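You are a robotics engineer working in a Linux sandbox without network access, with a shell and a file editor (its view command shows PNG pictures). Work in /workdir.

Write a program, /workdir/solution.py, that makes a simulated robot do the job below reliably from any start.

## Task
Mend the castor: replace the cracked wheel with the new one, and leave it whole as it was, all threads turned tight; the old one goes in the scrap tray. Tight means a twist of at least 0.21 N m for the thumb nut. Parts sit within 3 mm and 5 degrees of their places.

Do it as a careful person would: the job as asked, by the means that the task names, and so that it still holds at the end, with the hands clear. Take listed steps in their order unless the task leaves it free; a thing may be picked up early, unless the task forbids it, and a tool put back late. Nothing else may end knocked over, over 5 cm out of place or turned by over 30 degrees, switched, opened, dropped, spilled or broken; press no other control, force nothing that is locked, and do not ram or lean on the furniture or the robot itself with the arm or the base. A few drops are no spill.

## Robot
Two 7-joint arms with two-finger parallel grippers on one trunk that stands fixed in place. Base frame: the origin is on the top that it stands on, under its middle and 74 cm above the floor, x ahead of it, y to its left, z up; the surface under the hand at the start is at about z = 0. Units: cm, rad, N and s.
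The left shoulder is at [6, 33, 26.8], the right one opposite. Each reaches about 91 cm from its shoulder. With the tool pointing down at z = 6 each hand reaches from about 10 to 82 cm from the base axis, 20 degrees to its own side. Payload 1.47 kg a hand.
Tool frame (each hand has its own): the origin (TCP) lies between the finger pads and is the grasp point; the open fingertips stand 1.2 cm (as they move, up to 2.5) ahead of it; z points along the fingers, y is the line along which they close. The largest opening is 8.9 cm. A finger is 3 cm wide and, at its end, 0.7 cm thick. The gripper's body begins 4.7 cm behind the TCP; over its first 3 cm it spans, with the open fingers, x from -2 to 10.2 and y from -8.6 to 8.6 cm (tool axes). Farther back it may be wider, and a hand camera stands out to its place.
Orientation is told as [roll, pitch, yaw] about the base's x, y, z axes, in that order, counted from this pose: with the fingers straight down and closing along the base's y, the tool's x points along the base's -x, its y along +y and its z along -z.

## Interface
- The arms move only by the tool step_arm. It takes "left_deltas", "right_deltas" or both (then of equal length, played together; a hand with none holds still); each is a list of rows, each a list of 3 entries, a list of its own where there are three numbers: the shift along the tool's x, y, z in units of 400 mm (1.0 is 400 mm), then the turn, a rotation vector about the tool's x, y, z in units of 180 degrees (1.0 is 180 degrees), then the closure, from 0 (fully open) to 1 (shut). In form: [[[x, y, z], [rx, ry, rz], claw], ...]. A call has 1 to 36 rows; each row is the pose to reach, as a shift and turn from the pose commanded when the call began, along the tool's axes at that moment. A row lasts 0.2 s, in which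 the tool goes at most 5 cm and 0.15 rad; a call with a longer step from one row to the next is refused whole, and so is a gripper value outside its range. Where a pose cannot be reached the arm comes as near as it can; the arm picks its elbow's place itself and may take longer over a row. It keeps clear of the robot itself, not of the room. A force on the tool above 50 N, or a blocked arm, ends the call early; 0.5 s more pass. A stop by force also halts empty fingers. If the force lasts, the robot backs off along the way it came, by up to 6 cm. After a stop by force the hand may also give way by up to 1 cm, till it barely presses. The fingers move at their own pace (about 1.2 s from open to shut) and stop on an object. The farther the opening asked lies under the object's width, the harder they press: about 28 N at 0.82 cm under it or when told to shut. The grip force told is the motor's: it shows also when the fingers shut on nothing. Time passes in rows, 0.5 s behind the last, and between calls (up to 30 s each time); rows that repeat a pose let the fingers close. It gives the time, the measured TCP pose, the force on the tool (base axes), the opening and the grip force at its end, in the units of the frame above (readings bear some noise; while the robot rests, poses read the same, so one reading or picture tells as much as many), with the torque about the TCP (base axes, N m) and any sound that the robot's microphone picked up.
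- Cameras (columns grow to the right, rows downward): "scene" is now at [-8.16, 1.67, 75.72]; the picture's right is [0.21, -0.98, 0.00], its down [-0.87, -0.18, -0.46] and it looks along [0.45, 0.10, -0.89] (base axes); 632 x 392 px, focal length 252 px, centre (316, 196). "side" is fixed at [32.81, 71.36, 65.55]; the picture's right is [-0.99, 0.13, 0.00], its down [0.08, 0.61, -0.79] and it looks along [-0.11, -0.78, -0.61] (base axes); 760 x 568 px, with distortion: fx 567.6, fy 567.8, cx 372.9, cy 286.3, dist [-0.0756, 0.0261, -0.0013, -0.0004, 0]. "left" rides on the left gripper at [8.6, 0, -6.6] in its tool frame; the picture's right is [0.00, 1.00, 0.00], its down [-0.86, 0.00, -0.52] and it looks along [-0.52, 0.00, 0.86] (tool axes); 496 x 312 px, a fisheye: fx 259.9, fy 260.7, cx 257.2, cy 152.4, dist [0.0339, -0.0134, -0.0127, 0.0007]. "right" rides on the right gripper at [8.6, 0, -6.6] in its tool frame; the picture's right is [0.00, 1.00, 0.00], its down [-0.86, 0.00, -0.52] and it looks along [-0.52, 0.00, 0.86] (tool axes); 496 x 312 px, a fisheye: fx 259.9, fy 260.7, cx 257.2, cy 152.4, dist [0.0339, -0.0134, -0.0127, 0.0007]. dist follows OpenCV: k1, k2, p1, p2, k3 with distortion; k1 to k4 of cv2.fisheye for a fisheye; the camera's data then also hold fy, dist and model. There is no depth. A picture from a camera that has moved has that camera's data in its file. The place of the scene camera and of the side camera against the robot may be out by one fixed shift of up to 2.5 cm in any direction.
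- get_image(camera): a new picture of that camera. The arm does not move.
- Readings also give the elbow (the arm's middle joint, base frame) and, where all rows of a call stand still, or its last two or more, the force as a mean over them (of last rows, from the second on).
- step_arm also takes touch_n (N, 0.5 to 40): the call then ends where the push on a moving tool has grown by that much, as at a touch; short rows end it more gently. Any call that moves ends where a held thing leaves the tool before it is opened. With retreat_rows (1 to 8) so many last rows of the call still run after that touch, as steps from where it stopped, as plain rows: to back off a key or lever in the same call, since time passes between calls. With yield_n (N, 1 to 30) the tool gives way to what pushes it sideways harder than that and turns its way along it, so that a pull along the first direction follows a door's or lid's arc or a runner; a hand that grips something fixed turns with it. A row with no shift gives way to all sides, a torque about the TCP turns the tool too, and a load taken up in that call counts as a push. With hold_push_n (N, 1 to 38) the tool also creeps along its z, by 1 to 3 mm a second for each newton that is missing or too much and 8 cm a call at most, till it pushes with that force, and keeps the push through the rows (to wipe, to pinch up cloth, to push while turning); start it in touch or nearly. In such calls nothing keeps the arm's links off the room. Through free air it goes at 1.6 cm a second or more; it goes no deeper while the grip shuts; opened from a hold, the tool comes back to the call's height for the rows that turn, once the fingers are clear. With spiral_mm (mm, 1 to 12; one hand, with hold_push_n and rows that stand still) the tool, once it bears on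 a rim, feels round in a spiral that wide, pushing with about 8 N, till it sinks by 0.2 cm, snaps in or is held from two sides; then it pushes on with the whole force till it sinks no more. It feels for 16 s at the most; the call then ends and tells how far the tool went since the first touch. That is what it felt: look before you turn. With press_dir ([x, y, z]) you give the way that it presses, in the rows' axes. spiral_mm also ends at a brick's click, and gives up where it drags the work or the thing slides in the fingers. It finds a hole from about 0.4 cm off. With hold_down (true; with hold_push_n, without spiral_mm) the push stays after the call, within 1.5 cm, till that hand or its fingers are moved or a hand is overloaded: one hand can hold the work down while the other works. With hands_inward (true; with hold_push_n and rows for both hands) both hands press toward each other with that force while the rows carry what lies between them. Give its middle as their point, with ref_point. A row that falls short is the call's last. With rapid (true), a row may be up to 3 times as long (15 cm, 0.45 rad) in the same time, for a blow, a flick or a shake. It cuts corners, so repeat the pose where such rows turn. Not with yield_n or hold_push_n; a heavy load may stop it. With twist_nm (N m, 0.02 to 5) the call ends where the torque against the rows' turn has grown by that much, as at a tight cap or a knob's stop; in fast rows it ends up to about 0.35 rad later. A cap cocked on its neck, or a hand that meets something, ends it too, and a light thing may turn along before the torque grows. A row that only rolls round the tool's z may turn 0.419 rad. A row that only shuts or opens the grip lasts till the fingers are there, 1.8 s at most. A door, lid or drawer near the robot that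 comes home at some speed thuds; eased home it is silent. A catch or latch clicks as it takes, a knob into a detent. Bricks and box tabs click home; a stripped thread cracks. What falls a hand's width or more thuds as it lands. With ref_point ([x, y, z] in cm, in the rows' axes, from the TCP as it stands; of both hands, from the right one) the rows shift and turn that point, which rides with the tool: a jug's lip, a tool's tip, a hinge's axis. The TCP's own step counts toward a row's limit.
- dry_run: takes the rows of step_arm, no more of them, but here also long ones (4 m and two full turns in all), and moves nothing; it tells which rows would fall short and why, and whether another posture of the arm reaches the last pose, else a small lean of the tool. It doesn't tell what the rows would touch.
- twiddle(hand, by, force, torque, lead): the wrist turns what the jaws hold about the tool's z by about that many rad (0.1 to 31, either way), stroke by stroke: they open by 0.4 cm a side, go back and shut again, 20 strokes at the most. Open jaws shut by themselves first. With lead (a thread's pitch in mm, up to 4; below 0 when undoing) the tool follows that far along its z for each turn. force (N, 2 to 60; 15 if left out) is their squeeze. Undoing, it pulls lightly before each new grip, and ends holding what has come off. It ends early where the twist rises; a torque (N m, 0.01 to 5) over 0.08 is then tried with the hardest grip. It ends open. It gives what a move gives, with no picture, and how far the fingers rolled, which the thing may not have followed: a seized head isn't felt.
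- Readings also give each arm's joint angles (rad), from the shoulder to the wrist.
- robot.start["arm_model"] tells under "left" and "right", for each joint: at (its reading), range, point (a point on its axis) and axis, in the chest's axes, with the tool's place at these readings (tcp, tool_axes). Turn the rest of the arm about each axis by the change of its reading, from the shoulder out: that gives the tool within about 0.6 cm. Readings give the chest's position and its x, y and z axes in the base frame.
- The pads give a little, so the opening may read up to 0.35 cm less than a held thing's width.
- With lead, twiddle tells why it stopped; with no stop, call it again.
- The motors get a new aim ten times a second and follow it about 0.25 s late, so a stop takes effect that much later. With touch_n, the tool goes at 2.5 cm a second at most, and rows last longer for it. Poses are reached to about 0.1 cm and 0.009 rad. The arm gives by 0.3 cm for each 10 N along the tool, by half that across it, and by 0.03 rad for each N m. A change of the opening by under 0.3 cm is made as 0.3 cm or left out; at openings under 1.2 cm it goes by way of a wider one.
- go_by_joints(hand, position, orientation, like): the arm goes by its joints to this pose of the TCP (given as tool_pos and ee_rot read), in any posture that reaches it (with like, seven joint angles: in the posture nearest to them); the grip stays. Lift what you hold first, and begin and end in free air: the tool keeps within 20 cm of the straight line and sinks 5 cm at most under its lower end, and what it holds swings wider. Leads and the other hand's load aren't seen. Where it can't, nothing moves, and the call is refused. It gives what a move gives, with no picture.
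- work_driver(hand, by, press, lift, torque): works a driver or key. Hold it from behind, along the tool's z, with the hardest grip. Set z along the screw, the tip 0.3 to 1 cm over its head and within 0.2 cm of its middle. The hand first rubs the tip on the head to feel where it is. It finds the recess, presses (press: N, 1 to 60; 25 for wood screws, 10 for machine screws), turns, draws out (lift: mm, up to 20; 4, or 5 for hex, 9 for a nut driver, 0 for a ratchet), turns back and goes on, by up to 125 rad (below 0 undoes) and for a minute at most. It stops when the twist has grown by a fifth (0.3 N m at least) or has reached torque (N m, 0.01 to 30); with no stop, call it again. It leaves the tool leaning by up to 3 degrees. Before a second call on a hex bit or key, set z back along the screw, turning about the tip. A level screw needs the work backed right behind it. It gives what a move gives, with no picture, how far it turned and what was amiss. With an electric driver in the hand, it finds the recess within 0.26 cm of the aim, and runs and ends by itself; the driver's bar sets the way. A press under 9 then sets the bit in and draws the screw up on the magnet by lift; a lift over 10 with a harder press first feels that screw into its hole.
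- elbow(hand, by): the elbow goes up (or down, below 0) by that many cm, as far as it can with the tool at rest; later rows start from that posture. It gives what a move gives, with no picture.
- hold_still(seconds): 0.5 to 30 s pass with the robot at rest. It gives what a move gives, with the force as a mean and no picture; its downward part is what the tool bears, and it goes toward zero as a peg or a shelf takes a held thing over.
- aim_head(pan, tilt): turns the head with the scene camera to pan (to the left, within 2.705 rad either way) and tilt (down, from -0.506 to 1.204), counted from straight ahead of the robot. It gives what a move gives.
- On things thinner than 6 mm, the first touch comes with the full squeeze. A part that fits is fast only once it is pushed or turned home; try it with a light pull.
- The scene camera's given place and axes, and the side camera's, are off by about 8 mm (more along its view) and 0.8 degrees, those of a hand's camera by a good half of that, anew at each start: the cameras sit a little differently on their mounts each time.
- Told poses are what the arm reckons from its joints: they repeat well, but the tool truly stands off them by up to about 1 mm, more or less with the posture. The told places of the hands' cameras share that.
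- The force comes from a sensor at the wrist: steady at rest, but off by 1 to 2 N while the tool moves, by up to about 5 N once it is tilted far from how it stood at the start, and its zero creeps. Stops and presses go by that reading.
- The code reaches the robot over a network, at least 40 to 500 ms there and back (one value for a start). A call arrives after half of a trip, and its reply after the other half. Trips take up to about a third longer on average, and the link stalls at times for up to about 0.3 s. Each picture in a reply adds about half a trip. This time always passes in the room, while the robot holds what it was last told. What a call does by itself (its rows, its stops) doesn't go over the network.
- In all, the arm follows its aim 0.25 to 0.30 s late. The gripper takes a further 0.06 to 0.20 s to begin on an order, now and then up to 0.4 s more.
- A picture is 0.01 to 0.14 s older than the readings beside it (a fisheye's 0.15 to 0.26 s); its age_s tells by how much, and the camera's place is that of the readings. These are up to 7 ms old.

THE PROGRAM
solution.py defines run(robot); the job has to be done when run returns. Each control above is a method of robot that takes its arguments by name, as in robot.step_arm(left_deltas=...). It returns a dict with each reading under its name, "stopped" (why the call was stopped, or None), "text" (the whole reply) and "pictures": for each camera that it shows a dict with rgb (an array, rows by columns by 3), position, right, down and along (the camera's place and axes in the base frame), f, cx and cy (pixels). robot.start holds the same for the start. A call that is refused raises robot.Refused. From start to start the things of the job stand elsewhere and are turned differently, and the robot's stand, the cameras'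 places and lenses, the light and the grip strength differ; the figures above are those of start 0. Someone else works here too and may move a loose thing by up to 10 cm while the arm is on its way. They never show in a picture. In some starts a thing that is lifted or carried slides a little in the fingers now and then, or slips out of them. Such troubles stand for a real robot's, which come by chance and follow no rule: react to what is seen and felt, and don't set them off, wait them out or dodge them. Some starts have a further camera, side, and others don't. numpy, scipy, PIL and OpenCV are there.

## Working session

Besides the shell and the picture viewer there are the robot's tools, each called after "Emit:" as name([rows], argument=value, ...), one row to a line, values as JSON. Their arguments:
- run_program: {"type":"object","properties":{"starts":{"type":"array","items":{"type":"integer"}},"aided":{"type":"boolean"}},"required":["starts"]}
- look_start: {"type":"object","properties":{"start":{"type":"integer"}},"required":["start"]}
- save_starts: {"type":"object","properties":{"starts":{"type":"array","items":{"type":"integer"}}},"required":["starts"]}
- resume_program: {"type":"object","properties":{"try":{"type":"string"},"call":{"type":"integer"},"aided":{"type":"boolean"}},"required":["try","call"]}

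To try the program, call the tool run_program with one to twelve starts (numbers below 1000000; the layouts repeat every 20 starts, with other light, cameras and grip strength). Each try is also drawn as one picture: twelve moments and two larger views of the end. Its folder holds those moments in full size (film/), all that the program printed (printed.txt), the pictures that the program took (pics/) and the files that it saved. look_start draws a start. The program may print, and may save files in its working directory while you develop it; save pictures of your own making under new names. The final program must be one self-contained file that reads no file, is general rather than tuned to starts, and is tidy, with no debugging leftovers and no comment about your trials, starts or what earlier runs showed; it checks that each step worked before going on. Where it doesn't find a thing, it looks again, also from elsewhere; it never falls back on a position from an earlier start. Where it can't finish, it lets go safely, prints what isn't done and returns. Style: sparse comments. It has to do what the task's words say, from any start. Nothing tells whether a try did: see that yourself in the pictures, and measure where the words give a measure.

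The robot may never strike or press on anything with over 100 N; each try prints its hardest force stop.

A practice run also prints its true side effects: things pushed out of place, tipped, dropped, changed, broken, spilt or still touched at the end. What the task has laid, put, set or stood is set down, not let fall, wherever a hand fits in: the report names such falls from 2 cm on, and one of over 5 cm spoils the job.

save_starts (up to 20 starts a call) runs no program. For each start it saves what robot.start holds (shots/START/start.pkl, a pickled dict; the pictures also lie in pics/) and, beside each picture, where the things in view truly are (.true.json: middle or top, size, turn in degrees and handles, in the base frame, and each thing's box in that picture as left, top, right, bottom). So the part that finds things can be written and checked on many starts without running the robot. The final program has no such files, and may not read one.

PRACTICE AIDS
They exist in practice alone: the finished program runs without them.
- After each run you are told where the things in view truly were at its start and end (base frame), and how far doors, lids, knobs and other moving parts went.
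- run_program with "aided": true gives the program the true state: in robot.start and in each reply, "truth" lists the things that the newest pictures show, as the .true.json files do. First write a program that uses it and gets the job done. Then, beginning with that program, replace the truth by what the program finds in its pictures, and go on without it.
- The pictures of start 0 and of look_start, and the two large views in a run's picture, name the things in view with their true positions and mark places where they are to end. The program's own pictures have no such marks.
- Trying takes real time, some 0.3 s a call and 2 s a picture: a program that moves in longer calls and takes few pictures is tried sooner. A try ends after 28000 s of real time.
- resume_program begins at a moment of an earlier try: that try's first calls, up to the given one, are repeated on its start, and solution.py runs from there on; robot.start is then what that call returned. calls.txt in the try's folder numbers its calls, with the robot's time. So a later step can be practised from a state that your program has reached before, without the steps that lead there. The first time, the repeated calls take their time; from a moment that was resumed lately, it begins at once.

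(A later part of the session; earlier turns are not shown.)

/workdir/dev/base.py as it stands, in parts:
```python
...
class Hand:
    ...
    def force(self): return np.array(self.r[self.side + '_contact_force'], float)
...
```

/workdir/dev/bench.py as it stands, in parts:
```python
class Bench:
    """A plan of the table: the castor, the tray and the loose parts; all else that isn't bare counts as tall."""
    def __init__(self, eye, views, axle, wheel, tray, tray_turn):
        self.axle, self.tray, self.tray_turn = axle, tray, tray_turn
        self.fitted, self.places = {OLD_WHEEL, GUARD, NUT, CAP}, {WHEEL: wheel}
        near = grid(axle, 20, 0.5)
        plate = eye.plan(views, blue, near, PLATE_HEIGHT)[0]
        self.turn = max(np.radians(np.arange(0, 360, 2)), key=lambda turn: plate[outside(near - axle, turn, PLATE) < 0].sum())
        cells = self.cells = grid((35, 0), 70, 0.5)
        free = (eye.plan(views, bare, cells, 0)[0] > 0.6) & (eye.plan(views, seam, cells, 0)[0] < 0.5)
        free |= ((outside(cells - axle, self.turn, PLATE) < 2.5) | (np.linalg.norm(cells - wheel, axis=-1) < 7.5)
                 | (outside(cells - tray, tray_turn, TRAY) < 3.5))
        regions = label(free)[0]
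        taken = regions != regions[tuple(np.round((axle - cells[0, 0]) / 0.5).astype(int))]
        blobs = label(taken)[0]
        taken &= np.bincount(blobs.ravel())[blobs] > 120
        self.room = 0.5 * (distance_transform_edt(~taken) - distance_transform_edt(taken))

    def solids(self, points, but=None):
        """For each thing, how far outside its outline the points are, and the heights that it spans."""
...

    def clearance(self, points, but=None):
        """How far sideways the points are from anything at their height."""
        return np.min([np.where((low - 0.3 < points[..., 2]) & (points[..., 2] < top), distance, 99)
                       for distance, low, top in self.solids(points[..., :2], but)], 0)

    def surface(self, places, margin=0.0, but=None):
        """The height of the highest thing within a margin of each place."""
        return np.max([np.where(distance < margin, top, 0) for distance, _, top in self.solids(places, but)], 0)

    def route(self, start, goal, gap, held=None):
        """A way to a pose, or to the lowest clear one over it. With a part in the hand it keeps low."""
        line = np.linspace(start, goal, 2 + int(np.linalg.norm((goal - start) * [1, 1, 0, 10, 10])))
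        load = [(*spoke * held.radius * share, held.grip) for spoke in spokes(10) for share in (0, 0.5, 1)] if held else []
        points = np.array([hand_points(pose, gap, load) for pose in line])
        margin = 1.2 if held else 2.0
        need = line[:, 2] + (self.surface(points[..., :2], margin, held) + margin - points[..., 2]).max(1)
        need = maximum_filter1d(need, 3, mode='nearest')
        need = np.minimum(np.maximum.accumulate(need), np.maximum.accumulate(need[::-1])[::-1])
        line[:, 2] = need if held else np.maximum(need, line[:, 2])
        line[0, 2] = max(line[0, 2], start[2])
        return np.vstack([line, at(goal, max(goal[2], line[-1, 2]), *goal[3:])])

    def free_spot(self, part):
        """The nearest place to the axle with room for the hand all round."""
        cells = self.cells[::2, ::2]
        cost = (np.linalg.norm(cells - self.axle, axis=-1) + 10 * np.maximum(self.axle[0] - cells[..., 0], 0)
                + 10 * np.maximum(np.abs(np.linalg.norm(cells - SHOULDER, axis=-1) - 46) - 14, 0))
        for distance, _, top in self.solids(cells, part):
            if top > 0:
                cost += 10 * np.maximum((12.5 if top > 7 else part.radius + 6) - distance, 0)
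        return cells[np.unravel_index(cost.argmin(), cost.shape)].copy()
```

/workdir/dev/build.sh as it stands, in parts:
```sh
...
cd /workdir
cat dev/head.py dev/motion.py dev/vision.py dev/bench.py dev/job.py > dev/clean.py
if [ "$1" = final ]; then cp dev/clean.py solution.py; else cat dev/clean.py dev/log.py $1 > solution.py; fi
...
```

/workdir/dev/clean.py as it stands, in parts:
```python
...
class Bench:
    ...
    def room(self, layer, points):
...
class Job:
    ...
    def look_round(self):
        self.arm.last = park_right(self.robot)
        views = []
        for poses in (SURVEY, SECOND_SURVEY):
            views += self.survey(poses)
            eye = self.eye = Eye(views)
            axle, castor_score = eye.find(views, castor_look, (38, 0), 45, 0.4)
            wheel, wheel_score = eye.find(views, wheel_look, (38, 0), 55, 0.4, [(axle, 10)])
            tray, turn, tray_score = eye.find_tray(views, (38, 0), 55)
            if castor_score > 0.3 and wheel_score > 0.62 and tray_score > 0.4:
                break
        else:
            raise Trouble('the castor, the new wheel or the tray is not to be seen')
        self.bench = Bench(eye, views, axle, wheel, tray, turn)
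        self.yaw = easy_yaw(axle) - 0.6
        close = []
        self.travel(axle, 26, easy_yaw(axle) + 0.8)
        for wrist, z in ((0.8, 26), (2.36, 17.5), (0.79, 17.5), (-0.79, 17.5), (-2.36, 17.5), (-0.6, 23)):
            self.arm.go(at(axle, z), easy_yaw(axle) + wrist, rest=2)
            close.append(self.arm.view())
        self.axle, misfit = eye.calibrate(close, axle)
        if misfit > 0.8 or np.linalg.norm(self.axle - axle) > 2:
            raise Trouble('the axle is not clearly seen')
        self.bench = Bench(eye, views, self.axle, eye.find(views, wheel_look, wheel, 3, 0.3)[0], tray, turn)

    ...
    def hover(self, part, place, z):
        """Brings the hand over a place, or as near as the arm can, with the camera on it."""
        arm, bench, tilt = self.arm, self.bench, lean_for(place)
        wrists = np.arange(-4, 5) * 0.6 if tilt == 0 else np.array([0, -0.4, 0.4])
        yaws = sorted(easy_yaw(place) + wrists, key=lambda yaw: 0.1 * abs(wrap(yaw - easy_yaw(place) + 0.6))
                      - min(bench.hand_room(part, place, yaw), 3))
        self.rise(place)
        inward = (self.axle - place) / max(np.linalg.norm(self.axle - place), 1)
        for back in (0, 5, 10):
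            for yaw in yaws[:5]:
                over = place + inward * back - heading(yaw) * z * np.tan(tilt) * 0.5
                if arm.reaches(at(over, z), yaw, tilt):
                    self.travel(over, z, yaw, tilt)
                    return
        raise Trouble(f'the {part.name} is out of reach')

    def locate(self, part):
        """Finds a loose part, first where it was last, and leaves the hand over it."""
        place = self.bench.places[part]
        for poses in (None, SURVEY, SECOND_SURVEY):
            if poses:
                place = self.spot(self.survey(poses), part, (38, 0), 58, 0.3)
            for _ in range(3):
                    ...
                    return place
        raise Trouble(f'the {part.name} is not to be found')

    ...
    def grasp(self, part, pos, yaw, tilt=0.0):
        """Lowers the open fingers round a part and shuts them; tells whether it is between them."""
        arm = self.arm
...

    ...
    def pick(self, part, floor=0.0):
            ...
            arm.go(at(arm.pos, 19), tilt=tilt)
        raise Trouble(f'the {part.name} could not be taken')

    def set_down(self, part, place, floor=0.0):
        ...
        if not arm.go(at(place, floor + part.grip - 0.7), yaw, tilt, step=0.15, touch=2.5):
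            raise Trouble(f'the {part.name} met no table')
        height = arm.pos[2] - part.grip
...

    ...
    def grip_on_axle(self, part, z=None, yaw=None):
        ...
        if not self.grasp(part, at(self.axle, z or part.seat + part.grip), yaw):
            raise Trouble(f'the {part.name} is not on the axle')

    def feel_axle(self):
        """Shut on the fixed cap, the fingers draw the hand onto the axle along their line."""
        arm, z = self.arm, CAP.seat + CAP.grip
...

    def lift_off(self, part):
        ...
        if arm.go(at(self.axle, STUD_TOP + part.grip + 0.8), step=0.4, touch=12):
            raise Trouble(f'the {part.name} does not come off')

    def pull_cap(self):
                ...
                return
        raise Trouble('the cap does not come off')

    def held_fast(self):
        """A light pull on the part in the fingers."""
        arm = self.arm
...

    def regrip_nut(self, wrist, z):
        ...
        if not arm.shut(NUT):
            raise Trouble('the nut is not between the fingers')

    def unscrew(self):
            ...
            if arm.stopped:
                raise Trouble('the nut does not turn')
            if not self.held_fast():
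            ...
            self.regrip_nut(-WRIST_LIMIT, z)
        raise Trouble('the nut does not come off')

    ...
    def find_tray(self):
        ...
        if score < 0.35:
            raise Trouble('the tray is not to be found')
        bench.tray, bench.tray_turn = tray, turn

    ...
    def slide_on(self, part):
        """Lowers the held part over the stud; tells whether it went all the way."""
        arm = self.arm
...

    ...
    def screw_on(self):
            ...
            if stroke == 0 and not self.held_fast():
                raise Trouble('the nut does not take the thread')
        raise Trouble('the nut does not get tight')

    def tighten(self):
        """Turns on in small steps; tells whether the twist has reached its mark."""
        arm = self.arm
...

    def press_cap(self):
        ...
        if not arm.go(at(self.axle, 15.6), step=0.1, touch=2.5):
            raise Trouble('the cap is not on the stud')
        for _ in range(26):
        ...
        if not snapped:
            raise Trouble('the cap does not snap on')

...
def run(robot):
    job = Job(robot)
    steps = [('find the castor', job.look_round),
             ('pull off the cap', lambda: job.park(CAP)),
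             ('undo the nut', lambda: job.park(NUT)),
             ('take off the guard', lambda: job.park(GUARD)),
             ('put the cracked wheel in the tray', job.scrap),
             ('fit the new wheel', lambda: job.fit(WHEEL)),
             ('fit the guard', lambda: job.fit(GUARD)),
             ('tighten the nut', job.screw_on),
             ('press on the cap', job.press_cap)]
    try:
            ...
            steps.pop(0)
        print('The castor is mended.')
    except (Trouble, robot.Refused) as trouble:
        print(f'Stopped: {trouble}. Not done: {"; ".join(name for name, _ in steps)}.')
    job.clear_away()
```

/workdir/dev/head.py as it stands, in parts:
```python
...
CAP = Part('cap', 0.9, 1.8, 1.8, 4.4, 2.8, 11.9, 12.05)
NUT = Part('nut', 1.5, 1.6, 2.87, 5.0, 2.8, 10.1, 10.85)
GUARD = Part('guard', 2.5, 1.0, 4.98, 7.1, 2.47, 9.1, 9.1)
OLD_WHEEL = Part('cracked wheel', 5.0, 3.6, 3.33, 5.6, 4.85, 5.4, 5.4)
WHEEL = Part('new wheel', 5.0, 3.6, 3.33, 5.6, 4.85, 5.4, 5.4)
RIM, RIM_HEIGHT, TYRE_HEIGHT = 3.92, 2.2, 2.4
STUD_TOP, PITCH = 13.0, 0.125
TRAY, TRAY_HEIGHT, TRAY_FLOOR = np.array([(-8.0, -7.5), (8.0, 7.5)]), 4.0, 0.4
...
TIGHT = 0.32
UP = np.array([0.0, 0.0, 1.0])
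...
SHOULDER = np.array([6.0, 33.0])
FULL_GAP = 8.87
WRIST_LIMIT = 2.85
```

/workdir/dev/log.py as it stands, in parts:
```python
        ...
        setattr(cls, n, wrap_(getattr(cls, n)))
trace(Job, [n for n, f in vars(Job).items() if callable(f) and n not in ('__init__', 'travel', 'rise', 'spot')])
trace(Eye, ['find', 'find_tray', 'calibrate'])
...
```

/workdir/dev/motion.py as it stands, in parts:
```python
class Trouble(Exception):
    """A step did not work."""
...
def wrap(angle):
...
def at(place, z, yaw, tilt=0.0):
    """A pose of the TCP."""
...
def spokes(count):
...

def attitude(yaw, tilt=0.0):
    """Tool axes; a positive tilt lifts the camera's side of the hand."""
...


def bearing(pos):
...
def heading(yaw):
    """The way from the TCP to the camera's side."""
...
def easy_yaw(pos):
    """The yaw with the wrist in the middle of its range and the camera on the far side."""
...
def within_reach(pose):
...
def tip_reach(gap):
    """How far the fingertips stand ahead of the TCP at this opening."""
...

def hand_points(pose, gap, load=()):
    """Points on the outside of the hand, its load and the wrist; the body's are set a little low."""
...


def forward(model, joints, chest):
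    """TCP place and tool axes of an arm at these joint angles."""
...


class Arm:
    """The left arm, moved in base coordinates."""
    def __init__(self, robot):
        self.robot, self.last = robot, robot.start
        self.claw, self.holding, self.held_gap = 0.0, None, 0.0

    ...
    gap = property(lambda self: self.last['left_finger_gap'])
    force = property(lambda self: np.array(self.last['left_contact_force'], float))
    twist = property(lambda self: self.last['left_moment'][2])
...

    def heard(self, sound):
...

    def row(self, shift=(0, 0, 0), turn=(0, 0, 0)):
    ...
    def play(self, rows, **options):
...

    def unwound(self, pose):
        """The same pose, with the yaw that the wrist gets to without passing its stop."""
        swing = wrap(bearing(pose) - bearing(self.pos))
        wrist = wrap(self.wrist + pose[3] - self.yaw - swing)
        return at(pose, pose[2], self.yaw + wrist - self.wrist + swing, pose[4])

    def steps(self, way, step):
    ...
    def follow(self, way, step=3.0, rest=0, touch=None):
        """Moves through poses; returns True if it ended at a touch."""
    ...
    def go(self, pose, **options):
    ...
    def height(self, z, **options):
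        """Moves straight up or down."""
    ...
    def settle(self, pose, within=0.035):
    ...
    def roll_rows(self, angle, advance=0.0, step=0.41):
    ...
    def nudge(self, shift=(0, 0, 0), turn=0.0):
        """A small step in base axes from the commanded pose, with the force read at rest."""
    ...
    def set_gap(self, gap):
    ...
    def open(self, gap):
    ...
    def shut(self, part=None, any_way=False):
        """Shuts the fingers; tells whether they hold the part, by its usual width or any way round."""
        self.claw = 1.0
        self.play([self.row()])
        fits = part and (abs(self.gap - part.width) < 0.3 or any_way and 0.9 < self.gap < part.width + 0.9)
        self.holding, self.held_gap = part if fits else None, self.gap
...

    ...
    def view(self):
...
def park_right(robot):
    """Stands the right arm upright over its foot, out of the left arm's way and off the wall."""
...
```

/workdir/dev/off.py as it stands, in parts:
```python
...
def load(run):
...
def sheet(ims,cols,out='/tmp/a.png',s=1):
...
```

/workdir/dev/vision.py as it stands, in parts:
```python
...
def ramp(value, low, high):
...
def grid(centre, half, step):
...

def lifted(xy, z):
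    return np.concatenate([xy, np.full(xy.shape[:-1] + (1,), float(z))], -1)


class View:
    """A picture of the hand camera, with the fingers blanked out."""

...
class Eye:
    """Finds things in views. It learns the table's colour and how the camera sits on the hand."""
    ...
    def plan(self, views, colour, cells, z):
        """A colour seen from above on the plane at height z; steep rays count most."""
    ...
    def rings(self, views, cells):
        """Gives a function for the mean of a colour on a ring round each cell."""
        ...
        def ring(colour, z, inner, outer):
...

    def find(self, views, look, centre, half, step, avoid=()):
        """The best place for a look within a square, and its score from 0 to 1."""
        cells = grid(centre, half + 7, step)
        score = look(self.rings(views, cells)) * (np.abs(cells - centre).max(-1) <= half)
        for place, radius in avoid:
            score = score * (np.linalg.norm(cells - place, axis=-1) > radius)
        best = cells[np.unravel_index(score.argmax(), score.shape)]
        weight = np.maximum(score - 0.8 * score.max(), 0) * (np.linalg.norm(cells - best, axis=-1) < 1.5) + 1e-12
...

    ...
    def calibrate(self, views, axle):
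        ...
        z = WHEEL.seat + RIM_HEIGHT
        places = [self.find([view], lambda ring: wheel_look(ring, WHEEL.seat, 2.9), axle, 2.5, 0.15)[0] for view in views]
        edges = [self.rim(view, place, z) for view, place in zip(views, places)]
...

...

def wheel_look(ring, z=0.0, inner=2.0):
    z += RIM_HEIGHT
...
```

View /tmp/a.png

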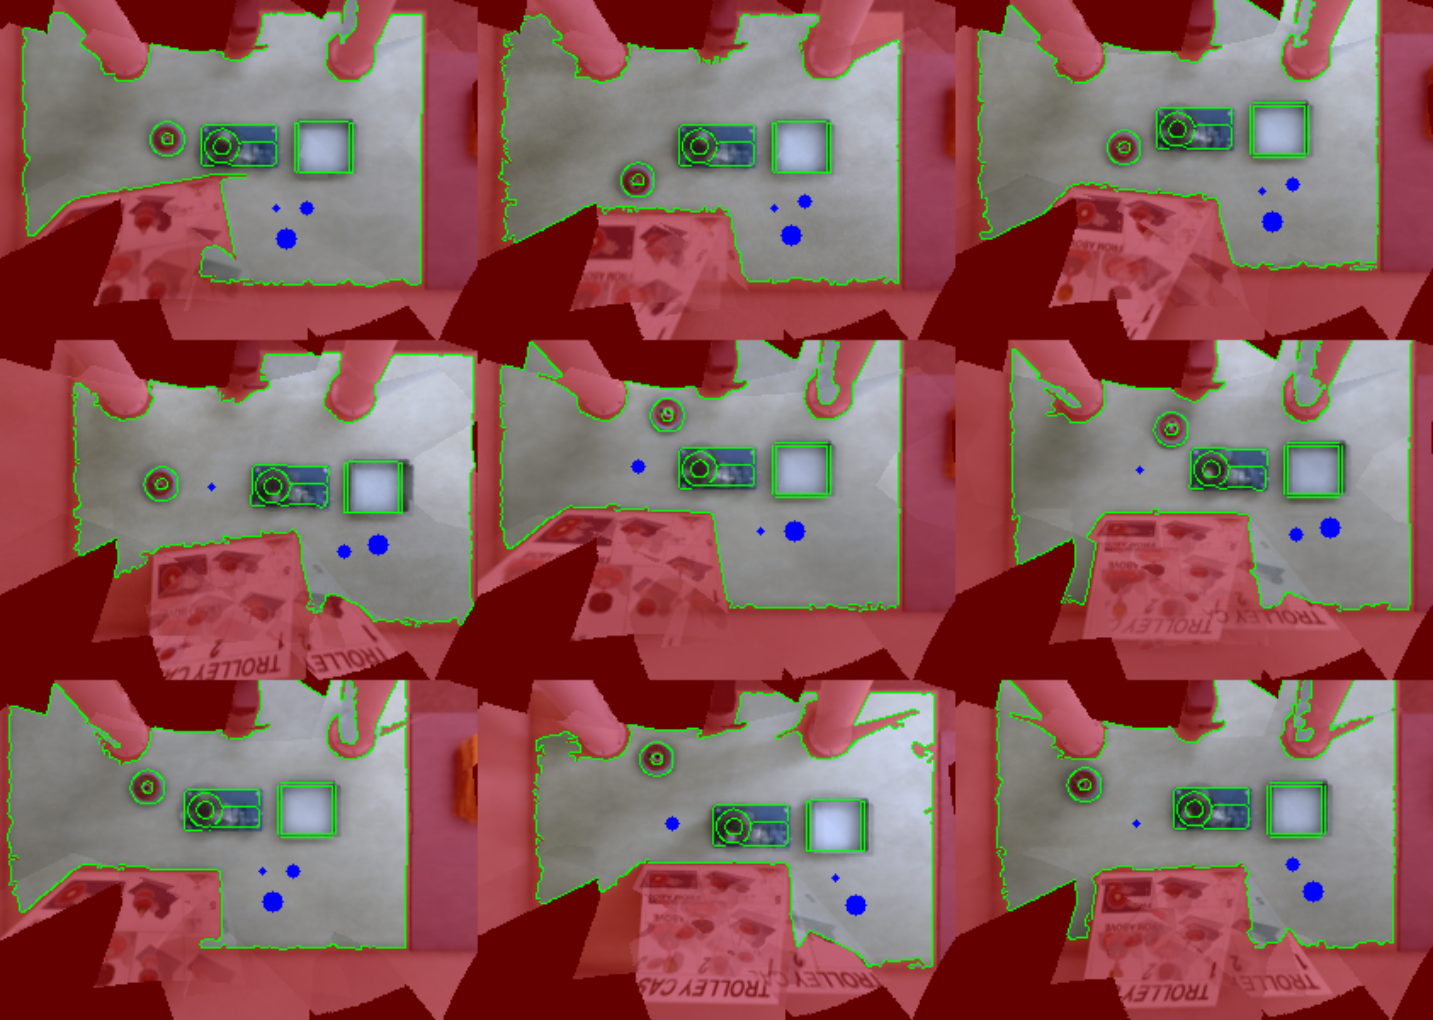

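```bash
cd /workdir; python3 - <<'E'
m=open('dev/motion.py').read()
a=m.index('def hand_points'); b=m.index('def forward')
m=m[:a]+'''def hand_points(pose, gap):
    """Points on the outside of the fingers, the hand and the wrist; all but the fingers' are set a little low."""
    tip, half = tip_reach(gap), gap / 2
    fingers = [(x, side * (half + y), z) for x in (-1.5, 0, 1.5) for side in (-1, 1)
               for y, z in ((0, tip), (0.7, tip), (1.4, -1.2))]
    body = [(x, y, -4.7) for x in (-2, 2) for y in np.linspace(-1, 1, 7) * min(5.2 + half, 8.6)]
    body += [(x, y, z) for x, z in ((-5.7, -8.3), (-5.7, -14), (5.5, -9), (9, -4.7), (10.8, -7.5)) for y in (-2, 2)]
    rot = attitude(*pose[3:])
    inward = (rot.T @ np.r_[SHOULDER - pose[:2], 0])[:2]
    wrist = np.vstack([4.2 * spokes(6), 8 * (inward / np.linalg.norm(inward) + spokes(10))])
    body = np.vstack([body, lifted(wrist, -19), lifted(wrist, -29)])
    return pose[:3] + np.vstack([fingers @ rot.T, body @ rot.T - 0.5 * UP])


def grip_pose(part, place, floor, yaw, tilt=0.0):
    """The pose that has a standing part between the fingertips."""
    z = floor + part.grip + tip_reach(part.width) * (np.cos(tilt) - 1) + 1.5 * abs(np.sin(tilt))
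    return at(place - 0.95 * tilt * heading(yaw), z, yaw, tilt)


def backed(pose, by):
    """The pose this far back along the fingers."""
    return pose - np.r_[by * attitude(*pose[3:])[:, 2], 0, 0]


def raised(pose, by):
    return pose + [0, 0, by, 0, 0]


'''+m[b:]
m=m.replace('''def attitude(yaw''','''def lifted(xy, z):
    return np.concatenate([xy, np.full(xy.shape[:-1] + (1,), float(z))], -1)


def attitude(yaw''')
m=m.replace('''    def unwound(self, pose):
        """The same pose, with the yaw that the wrist gets to without passing its stop."""
        swing = wrap(bearing(pose) - bearing(self.pos))
        wrist = wrap(self.wrist + pose[3] - self.yaw - swing)
        return at(pose, pose[2], self.yaw + wrist - self.wrist + swing, pose[4])
''','''    def unwound(self, pose):
        """The same pose, with the yaw that the wrist gets to without passing its stop."""
        swing = wrap(bearing(pose) - bearing(self.pos))
        wrist = wrap(self.wrist + pose[3] - self.yaw - swing)
        return at(pose, pose[2], self.yaw + wrist - self.wrist + swing, pose[4])
''')
m=m.replace("self.claw, self.holding, self.held_gap = 0.0, None, 0.0","self.claw, self.holding, self.held_gap, self.idle_force = 0.0, None, 0.0, 0.0")
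m=m.replace('''        self.claw = 1.0
        self.play([self.row()])
        fits''','''        self.claw, self.idle_force = 1.0, self.force[2]
        self.play([self.row()])
        fits''')
m=m.replace("    force = property","    span = property(lambda self: max(self.gap, (1 - self.claw) * FULL_GAP))\n    force = property")
open('dev/motion.py','w').write(m)
v=open('dev/vision.py').read()
a=v.index('def lifted'); b=v.index('class View')
v=v[:a]+v[b:]
v=v.replace('''    def find(self, views, look, centre, half, step, avoid=()):
        """The best place for a look within a square, and its score from 0 to 1."""
        cells = grid(centre, half + 7, step)
        score = look(self.rings(views, cells)) * (np.abs(cells - centre).max(-1) <= half)
        for place, radius in avoid:
            score = score * (np.linalg.norm(cells - place, axis=-1) > radius)
''','''    def find(self, views, look, centre, half, step, floor=0.0, allowed=lambda cells: True):
        """The best place within a square for a look that stands at this height, and its score from 0 to 1."""
        cells = grid(centre, half + 7, step)
        score = look(self.rings(views, cells), floor) * (np.abs(cells - centre).max(-1) <= half) * allowed(cells)
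''')
v=v.replace("self.find([view], lambda ring: wheel_look(ring, WHEEL.seat, 2.9), axle, 2.5, 0.15)[0]","self.find([view], castor_look, axle, 2.5, 0.15)[0]")
a=v.index('def wheel_look')
v=v[:a]+'''def wheel_look(ring, z, inner=2.0):
    z += RIM_HEIGHT
    return ring(red, z, inner, RIM - 0.1) * (1 - ring(red, z, RIM + 0.15, 4.9))


def castor_look(ring, z):
    return wheel_look(ring, z + WHEEL.seat, 2.9) * ramp(ring(yellow, z + NUT.seat + 1.2, 0, 2.2), 0.01, 0.08)


def guard_look(ring, z):
    return ring(black, z + 0.6, 0.8, 2.5) * (1 - ring(black, z + 0.6, 2.7, 3.6))


def nut_look(ring, z):
    return ring(yellow, z + 1.1, 0.5, 1.5) * (1 - ring(yellow, z + 1.1, 1.7, 2.8))


def cap_look(ring, z):
    contrast = ring(coolness, z + 1.5, 0, 0.8) - ring(coolness, z + 1.5, 1.3, 2.3)
    return np.clip(contrast / 0.16, 0, 1.5) * ring(bare, z, 2.2, 3.4)
'''
open('dev/vision.py','w').write(v)
b=open('dev/bench.py').read()
b=b.replace('''        taken = regions != regions[tuple(np.round((axle - cells[0, 0]) / 0.5).astype(int))]
''','''        taken = binary_opening(regions != regions[tuple(np.round((axle - cells[0, 0]) / 0.5).astype(int))], np.ones((4, 4)))
''')
i=b.index('    def clearance'); j=b.index('    def free_spot')
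b=b[:i]+'''    def surface(self, places, margin=0.0, but=None):
        """The height of the highest thing within a margin of each place."""
        return np.max([np.where(distance < margin, top, 0) for distance, _, top in self.solids(places, but)], 0)

    def hand_room(self, poses, gap, but=None):
        """How far sideways the hand stays from anything at its height, in all these poses."""
        points = np.vstack([hand_points(pose, gap) for pose in poses])
        return min(np.where((low - 0.3 < points[:, 2]) & (points[:, 2] < top), distance, 99).min()
                   for distance, low, top in self.solids(points[:, :2], but))

    def profile(self, line, gap, held):
        """The least TCP heights along a line of poses that clear everything, without dips."""
        points = np.array([hand_points(pose, gap) for pose in line])
        if held:
            underside = np.vstack([[(0, 0)], held.radius * spokes(14), held.radius * spokes(7) / 2])
            points = np.hstack([points, [pose[:3] - grip_pose(held, np.zeros(2), 0, *pose[3:])[:3] + lifted(underside, 0)
                                         for pose in line]])
        margin = 1.2 if held else 2.0
        need = line[:, 2] + (self.surface(points[..., :2], margin, held) + margin - points[..., 2]).max(1)
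        need = maximum_filter1d(need, 3, mode='nearest')
        return np.minimum(np.maximum.accumulate(need), np.maximum.accumulate(need[::-1])[::-1])

    def route(self, start, goal, gap, held=None):
        """A way to a pose, or to the lowest clear one over it. With a part in the hand it keeps low and may bend."""
        leg = goal - start
        count, length = 3 + int(np.linalg.norm(leg * [1, 1, 0, 10, 10])), np.linalg.norm(leg[:2])
        share = np.linspace(0, 1, count)[:, None]
        bends = [(0, 1)] + [(side, skew) for side in (-18, -12, -6, 6, 12, 18) for skew in (0.6, 1.6) if held and length > 10]
        ways = []
        for side, skew in bends:
            line = start + share * leg
            line[:, :2] += side * np.sin(np.pi * share ** skew) * np.array([-leg[1], leg[0]]) / max(length, 1)
            need = self.profile(line, gap, held)
            line[:, 2] = need if held else np.maximum(need, line[:, 2])
            if side == 0 or all(within_reach(pose) and np.linalg.norm(pose[:2] - SHOULDER) > 22 for pose in line):
                ways.append((np.linalg.norm(np.diff(line[:, :3], axis=0), axis=1) @ line[1:, 2] ** 2, line))
        line = min(ways, key=lambda way: way[0])[1]
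        line[0, 2] = max(line[0, 2], start[2])
        return np.vstack([line, raised(goal, max(line[-1, 2] - goal[2], 0))])

'''+b[j:]
open('dev/bench.py','w').write(b)
E
sed -i 's/^from scipy.ndimage import .*/from scipy.ndimage import binary_opening, distance_transform_edt, label, map_coordinates, maximum_filter1d/' dev/head.py
cat > dev/job.py <<'E'


SURVEY = (((42, 28), 40, 1.0), ((30, 8), 40, 0.0), ((28, -18), 40, 0.0), ((36, -4), 40, 2.6))
SECOND_SURVEY = (((45, -18), 34, 2.0), ((24, -20), 34, 1.2), ((26, 2), 34, 1.0), ((50, 12), 34, 0.0), ((40, 42), 34, 2.4))
MIDDLE = np.array([38.0, 0.0])
WRISTS = np.arange(-13, 14) * np.pi / 16
LOOKS = {CAP: cap_look, NUT: nut_look, GUARD: guard_look, WHEEL: wheel_look, OLD_WHEEL: wheel_look}


class Job:
    def __init__(self, robot):
        self.robot, self.arm = robot, Arm(robot)
        self.eye = self.bench = self.axle = self.yaw = None
        self.strokes, self.astray = 0, {}

    # Moving

    def way_to(self, goal):
        arm = self.arm
        return self.bench.route(arm.pose, arm.unwound(goal), arm.span, arm.holding)

    def travel(self, goal, rest=2):
        self.arm.follow(self.way_to(goal), rest=rest)

    def reaches(self, poses):
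        return self.arm.reaches([*self.way_to(raised(poses[0], 3)), *map(self.arm.unwound, poses)])

    def choose(self, plans):
        """The cheapest of some (cost, poses) that the arm gets through, or None."""
        for _ in range(min(len(plans), 16)):
            plans.sort(key=lambda plan: plan[0])
            poses = plans.pop(0)[1]
            if self.reaches(poses):
                return poses
            plans = [(cost + 1.5 * (len(other) == len(poses) and np.abs((other[-1] - poses[-1])[3:] * [1, 4]).sum() < 0.7), other)
                     for cost, other in plans]
        return None

    # Looking

    def survey(self, stations):
        arm, views = self.arm, []
        arm.height(max(arm.pos[2], 36))
        for station in stations:
            arm.go(at(*station, 0.3), rest=2)
            views.append(arm.view())
        return views

    def calibrate(self, axle):
        views = []
        self.arm.go(at(axle, 36, easy_yaw(axle) + 0.8))
        for wrist, z in ((0.8, 26), (2.36, 17.5), (0.79, 17.5), (-0.79, 17.5), (-2.36, 17.5), (-0.6, 23)):
            self.arm.go(at(axle, z, easy_yaw(axle) + wrist), rest=2)
            views.append(self.arm.view())
        self.axle, misfit = self.eye.calibrate(views, axle)
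        self.yaw = easy_yaw(axle) - 0.6
        if misfit > 0.8 or np.linalg.norm(self.axle - axle) > 2.5:
            raise Trouble('the axle is not clearly seen')

    def look_round(self):
        self.arm.last = park_right(self.robot)
        views = []
        for stations in (SURVEY, SECOND_SURVEY):
            views += self.survey(stations)
            eye = self.eye = self.eye or Eye(views)
            if self.axle is None:
                axle, score = eye.find(views, castor_look, MIDDLE, 45, 0.4)
                if score < 0.25:
                    continue
                self.calibrate(axle)
            wheel, wheel_score = eye.find(views, wheel_look, MIDDLE, 55, 0.4,
                                          allowed=lambda cells: np.linalg.norm(cells - self.axle, axis=-1) > 10)
            tray, turn, tray_score = eye.find_tray(views, MIDDLE, 55)
            if wheel_score > 0.6 and tray_score > 0.4:
                self.bench = Bench(eye, views, self.axle, wheel, tray, turn)
                return
        raise Trouble('the castor, the new wheel or the tray is not to be seen')

    def views_round(self, place, z, tilt):
        """Views of a place from four sides, or from as near it as the arm gets."""
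        inward, views = (MIDDLE - place) / max(np.linalg.norm(MIDDLE - place), 1), []
        wrists = np.array([-2.36, -0.79, 0.79, 2.36]) * (1 if self.arm.wrist < 0 else -1)
        for over in place + np.outer((0, 6, 12, 20), inward):
            for wrist in wrists:
                way = self.way_to(at(over, z, easy_yaw(over) + wrist, tilt))
                if within_reach(way[-1]) and self.arm.reaches(way):
                    self.arm.follow(way, rest=2)
                    views.append(self.arm.view())
            if len(views) > 2:
                break
        return views

    def spot(self, views, part, centre, half, step):
        """Where a part stands on the table in these views, or None."""
        place, score = self.eye.find(views, LOOKS[part], centre, half, step,
                                     allowed=lambda cells: self.bench.surface(cells, 0.5, part) == 0)
        return place if score > 0.6 else None

    def search(self, part):
        """Looks for a part that is not where it stood."""
        self.arm.set_gap(FULL_GAP)
        last = self.bench.places[part]
        place = self.spot(self.views_round(last, 22, 0.3), part, last, 16, 0.2)
        for stations in (SURVEY, SECOND_SURVEY):
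            if place is None:
                place = self.spot(self.survey(stations), part, MIDDLE, 58, 0.3)
        if place is None:
            raise Trouble(f'the {part.name} is not to be found')
        self.bench.places[part] = place

    # Taking up and setting down

    def grips(self, part, place, floor=0.0, tilts=(0, 0.25, 0.5, 0.72, 0.95, -0.3), centre=False):
        """The best pose to take a part with; to centre it, after one across that, if there is room."""
        plans = []
        for tilt in tilts:
            poses = [grip_pose(part, place, floor, easy_yaw(place) + wrist, tilt) for wrist in WRISTS]
            rooms = [min(self.bench.hand_room([pose, backed(pose, 2), backed(pose, 4)], part.opening, part), 2.0)
                     if within_reach(pose) else -9 for pose in poses]
            for k, pose in enumerate(poses):
                cost = 0.1 * abs(WRISTS[k] + 0.6) + (1.2 + abs(tilt)) * (tilt != 0)
                if rooms[k] > -2.5:
                    plans.append((cost - rooms[k] - 2 * min(rooms[k] - 0.3, 0), [pose]))
                for first in (k - 8, k + 8) if centre and tilt == 0 else ():
                    if 0 <= first < len(poses) and (room := min(rooms[min(k, first):max(k, first) + 1])) > 0.5:
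                        plans.append((cost + 0.05 * abs(WRISTS[first]) - room - 1.6, [poses[first], pose]))
        poses = self.choose(plans)
        if poses is None:
            raise Trouble(f'the {part.name} is out of reach')
        return poses

    def grasp(self, part, pose):
        """Lowers the open fingers round a part and shuts them; tells whether it is between them."""
        arm = self.arm
        if arm.go(pose, step=0.5, touch=7):
            return False
        arm.settle(pose, within=0.06)
        return arm.shut(part)

    def pick(self, part):
        """Takes a part that stands on the table."""
        arm = self.arm
        for _ in range(5):
            place = self.bench.places[part]
            poses = self.grips(part, place, centre=part is not OLD_WHEEL)
            arm.set_gap(part.opening)
            self.travel(raised(poses[0], 5.5))
            seen = self.spot([arm.view()], part, place, 12, 0.12)
            if seen is None:
                self.search(part)
                continue
            self.bench.places[part] = seen
            if np.linalg.norm(seen - place) > 1.2:
                continue
            for pose in poses + np.r_[seen - place, 0, 0, 0]:
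                if arm.holding:
                    arm.open(part.opening)
                    arm.go(raised(pose, 0.4))
                if not self.grasp(part, pose):
                    break
            if arm.holding:
                del self.bench.places[part]
                return
            arm.open(part.opening)
        raise Trouble(f'the {part.name} could not be taken')

    def set_down(self, part, place, floor=0.0):
        """Stands the held part on a place, with as little turning of the hand as the room allows."""
        arm = self.arm
        tilt = arm.tilt * (abs(arm.tilt) > 0.1)
        poses = [grip_pose(part, place, floor, easy_yaw(place) + wrist, tilt) for wrist in WRISTS]
        pose = min(poses, key=lambda pose: abs(arm.unwound(pose)[3] - arm.yaw) + 9 * (not within_reach(pose))
                   - 2 * min(self.bench.hand_room([pose], part.opening, part), 2.5))
        self.travel(raised(pose, 1.5), rest=0)
        if not arm.go(raised(pose, -0.9), step=0.15, touch=2.5):
            raise Trouble(f'the {part.name} met no table')
        arm.open(part.opening)
        self.bench.places[part] = np.array(place)
        arm.height(arm.pos[2] + 4, step=1.5)

    # Taking apart

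    def on_axle(self, z, yaw=None):
        return at(self.axle, z, self.yaw if yaw is None else yaw)

    def grip_on_axle(self, part, yaw=None):
        self.arm.set_gap(part.opening)
        self.travel(self.on_axle(17.5, yaw))
        if not self.grasp(part, self.on_axle(part.seat + part.grip, yaw)):
            raise Trouble(f'the {part.name} is not on the axle')

    def feel_axle(self):
        """Shut on the fixed cap, the fingers draw the hand onto the axle along their line."""
        arm, z = self.arm, CAP.seat + CAP.grip
        self.grip_on_axle(CAP, self.yaw + np.pi / 2)
        for again in (True, False):
            arm.nudge()
            line = arm.rot[:2, 1]
            self.axle = self.axle + line * ((arm.pos[:2] - self.axle) @ line)
            if again:
                arm.open(CAP.opening)
                arm.go(self.on_axle(z))
                self.grasp(CAP, self.on_axle(z))

    def pull_cap(self):
        arm = self.arm
        for _ in range(22):
            arm.nudge(UP * 0.1)
            if arm.heard('pop'):
                arm.nudge()
                return
        raise Trouble('the cap does not come off')

    def held_fast(self):
        """A light pull on the part in the fingers."""
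        arm, z = self.arm, self.arm.pos[2]
        for count in range(1, 9):
            arm.nudge(UP * 0.12)
            fast = arm.force[2] < arm.idle_force - 3
            if fast or arm.pos[2] > z + 0.35:
                break
        arm.nudge(UP * -0.12 * count)
        return fast

    def regrip_nut(self, wrist, z):
        arm = self.arm
        arm.open(NUT.opening)
        arm.play(arm.roll_rows(arm.wrist - wrist))
        arm.settle(self.on_axle(z, arm.yaw))
        if not arm.shut(NUT):
            raise Trouble('the nut is not between the fingers')

    def unscrew(self):
        arm, z = self.arm, NUT.seat + NUT.grip
        self.grip_on_axle(NUT, easy_yaw(self.axle) - 2.7)
        for stroke in range(1, 13):
            self.strokes = max(self.strokes, stroke)
            angle = WRIST_LIMIT - arm.wrist
            rise = angle / (2 * np.pi) * PITCH
            arm.play(arm.roll_rows(-angle, -rise))
            if arm.stopped:
                raise Trouble('the nut does not turn')
            if not self.held_fast():
                return
            z = min(z + rise, NUT.lands + NUT.grip)
            self.regrip_nut(-WRIST_LIMIT, z)
        raise Trouble('the nut does not come off')

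    def take_off(self, part):
        if part is CAP:
            self.feel_axle()
            self.pull_cap()
        elif part is NUT:
            self.unscrew()
        else:
            self.grip_on_axle(part)
        self.bench.fitted.discard(part)
        if self.arm.go(self.on_axle(STUD_TOP + part.grip + 0.8, self.arm.yaw), step=0.4, touch=12):
            raise Trouble(f'the {part.name} does not come off')

    def take(self, part):
        """Gets a part into the fingers from wherever it is."""
        if part in self.astray:
            self.retrieve(part)
        if part in self.bench.places:
            self.pick(part)
        elif not self.arm.holding:
            self.take_off(part)

    def carry(self, part, deliver):
        """Takes a part and delivers it, until that has worked."""
        for _ in range(9):
            try:
                self.take(part)
                if deliver():
                    return
            except Slipped:
                self.bench.places.pop(part, None)
                self.bench.fitted.discard(part)
                self.astray[part] = self.arm.pos[:2]
                self.arm.open(part.opening)
        raise Trouble(f'the {part.name} could not be brought to its place')

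    def retrieve(self, part):
        raise Trouble('no retrieval')

    def park(self, part):
        def deliver():
            self.set_down(part, self.bench.free_spot(part))
            return True
        self.carry(part, deliver)

    def find_tray(self, empty=True):
        bench, arm = self.bench, self.arm
        self.travel(at(bench.tray, 28, easy_yaw(bench.tray) - 0.6, 0.3))
        views = [arm.view()]
        tray, turn, score = self.eye.find_tray(views, bench.tray, 13, empty)
        for stations in (SURVEY, SECOND_SURVEY):
            if score < 0.35:
                views = self.survey(stations)
                tray, turn, score = self.eye.find_tray(views, bench.tray, 25, empty)
        if score < 0.35:
            raise Trouble('the tray is not to be found')
        bench.tray, bench.tray_turn = tray, turn
        return views

    def scrap(self):
        def deliver():
            self.set_down(OLD_WHEEL, self.bench.tray, TRAY_FLOOR)
            place = self.bench.places.pop(OLD_WHEEL)
            views = self.find_tray(empty=False)
            seen, score = self.eye.find(views, wheel_look, self.bench.tray, 3, 0.2, TRAY_FLOOR)
            if score < 0.6:
                self.astray[OLD_WHEEL] = place
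            return score >= 0.6
        self.find_tray()
        self.carry(OLD_WHEEL, deliver)

    # Putting together

    def slide_on(self, part):
        """Lowers the held part over the stud; tells whether it went all the way."""
        arm, over, goal = self.arm, self.on_axle(STUD_TOP + part.grip + 1.2), part.lands + part.grip
        self.travel(over, rest=0)
        arm.go(over)
        arm.settle(over)
        for _ in range(4):
            arm.go(at(arm.pos, goal - 0.7, self.yaw), step=0.15, touch=3)
            if arm.pos[2] < goal + 0.45:
                return True
            arm.play([arm.row()] * 4, hold_push_n=8, spiral_mm=5)
            if arm.pos[2] < goal + 0.45:
                return True
        return False

    def put_on(self, part):
        def deliver():
            if abs(self.arm.tilt) < 0.1 and self.slide_on(part):
                return True
            self.set_down(part, self.bench.free_spot(part))
            return False
        self.carry(part, deliver)
        self.bench.fitted.add(part)
        self.arm.open(part.opening)

    def fit(self, part):
        self.put_on(part)
        self.arm.height(17.5, step=1.5)

    def screw_on(self):
        arm, z, threaded = self.arm, NUT.lands + NUT.grip, False
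        self.put_on(NUT)
        for stroke in range(14):
            self.regrip_nut(WRIST_LIMIT, z)
            step = 0.25 if stroke < self.strokes - 1 else 0.05
            while arm.wrist > 0.1 - WRIST_LIMIT:
                angle, wrist = min(arm.wrist + WRIST_LIMIT, 35 * step), arm.wrist
                arm.play(arm.roll_rows(angle, angle / (2 * np.pi) * PITCH, step), twist_nm=0.14)
                z -= (wrist - arm.wrist) / (2 * np.pi) * PITCH
                if arm.stopped and self.tighten():
                    arm.open(NUT.opening)
                    arm.height(17.5, step=1.5)
                    return
            z = max(z, NUT.seat + NUT.grip - 0.1)
            threaded = threaded or self.held_fast()
            if stroke == 3 and not threaded:
                raise Trouble('the nut does not take the thread')
        raise Trouble('the nut does not get tight')

    def tighten(self):
        """Turns on in small steps; tells whether the twist has reached its mark."""
        arm = self.arm
        for _ in range(30):
            if arm.wrist < -WRIST_LIMIT - 0.1:
                break
            arm.nudge(turn=0.025)
            if arm.twist > TIGHT:
                return True
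        return False

    def press_cap(self):
        arm = self.arm
        self.fit(CAP)
        arm.shut()
        arm.settle(self.on_axle(17))
        if not arm.go(self.on_axle(15.6), step=0.1, touch=2.5):
            raise Trouble('the cap is not on the stud')
        for _ in range(26):
            arm.nudge(np.r_[np.clip(self.axle - arm.pos[:2], -0.1, 0.1), -0.1])
            if arm.heard('snap') or arm.force[2] > 44:
                break
        snapped = arm.heard('snap')
        arm.height(20, step=1)
        if not snapped:
            raise Trouble('the cap does not snap on')

    def clear_away(self):
        arm = self.arm
        arm.open(min(arm.gap + 2.5, FULL_GAP))
        arm.height(max(arm.pos[2], 34))


def run(robot):
    job = Job(robot)
    steps = [('find the castor', job.look_round),
             ('pull off the cap', lambda: job.park(CAP)),
             ('undo the nut', lambda: job.park(NUT)),
             ('take off the guard', lambda: job.park(GUARD)),
             ('put the cracked wheel in the tray', job.scrap),
             ('fit the new wheel', lambda: job.fit(WHEEL)),
             ('fit the guard', lambda: job.fit(GUARD)),
             ('tighten the nut', job.screw_on),
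             ('press on the cap', job.press_cap)]
    try:
        while steps:
            steps[0][1]()
            steps.pop(0)
        print('The castor is mended.')
    except (Trouble, robot.Refused) as trouble:
        print(f'Stopped: {trouble}. Not done: {"; ".join(name for name, _ in steps)}.')
    job.clear_away()
E
sed -i "s/if callable(f) and n not in ('__init__', 'travel', 'rise', 'spot')/if callable(f) and n not in ('__init__', 'travel', 'way_to', 'spot', 'on_axle', 'reaches', 'choose')/" dev/log.py
dev/build.sh; python3 -m pyflakes dev/clean.py
cat > /tmp/m.py <<'E'
exec(open('/workdir/dev/off.py').read())
ims=[]
for n in (0,1,4,5,11,14):
    S,V=load(f'015_start{n}'); T={}
    for s in S[:6][::-1]: T.update(s['T'])
    eye=Eye(V[:4]); ax,mf=eye.calibrate(V[4:10],np.array(T['cracked wheel']['centre'][:2]))
    tr,turn,_=eye.find_tray(V[:4],(38,0),55); w=np.array(T['new wheel']['centre'][:2])
    b=Bench(eye,V[:4],ax,w,tr,turn); H=b.surface(b.cells); im=np.dstack([(255-H*8).astype(np.uint8)]*3); im=cv2.resize(im,None,fx=2,fy=2,interpolation=0)
    yaw=easy_yaw(ax)-0.6; t0=time.time(); out=[]
    for p in (CAP,NUT,GUARD,OLD_WHEEL,WHEEL):
        b.fitted.discard(p); s=b.free_spot(p) if p.radius<4 else tr
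        a,g=at(ax,13.8+p.grip,yaw),at(s,p.grip+1.5,yaw+bearing(s)-bearing(ax))
        if p is WHEEL: a,g=at(w,p.grip,yaw+bearing(w)-bearing(ax)),at(ax,14.2+p.grip,yaw)
        r=b.route(a,g,p.width,p)
        if p.radius<4: b.places[p]=s
        out.append(round(float(r[:,2].max()-p.grip),1))
        for q in r: cv2.circle(im,tuple(int(v) for v in ((q[:2]-b.cells[0,0])*4)[::-1]),2,(255,0,0) if q[2]-p.grip<3 else (0,180,0) if q[2]-p.grip<7 else (0,0,255),-1)
    print(n,ax-T['cracked wheel']['centre'][:2],round(mf,2),out,round(time.time()-t0,1)); ims.append(im[130:450,100:520])
sheet(ims,3)
E
python3 /tmp/m.py
```

```text
1029 solution.py
0 [ 0.01 -0.03] 0.18 [14.2, 14.2, 21.5, 14.2, 14.2] 0.4
1 [-0.   -0.05] 0.28 [14.2, 14.2, 14.2, 14.2, 14.2] 0.4
4 [-0.06 -0.03] 0.2 [14.2, 14.2, 14.2, 14.2, 14.2] 0.4
5 [-0.11  0.04] 0.15 [14.2, 14.2, 14.2, 14.2, 19.1] 0.3
11 [0.13 0.06] 0.14 [14.2, 14.2, 14.2, 14.2, 14.2] 0.3
14 [ 0.06 -0.  ] 0.14 [14.2, 14.2, 14.2, 14.2, 19.1] 0.4
python3.13: No module named pyflakes
```

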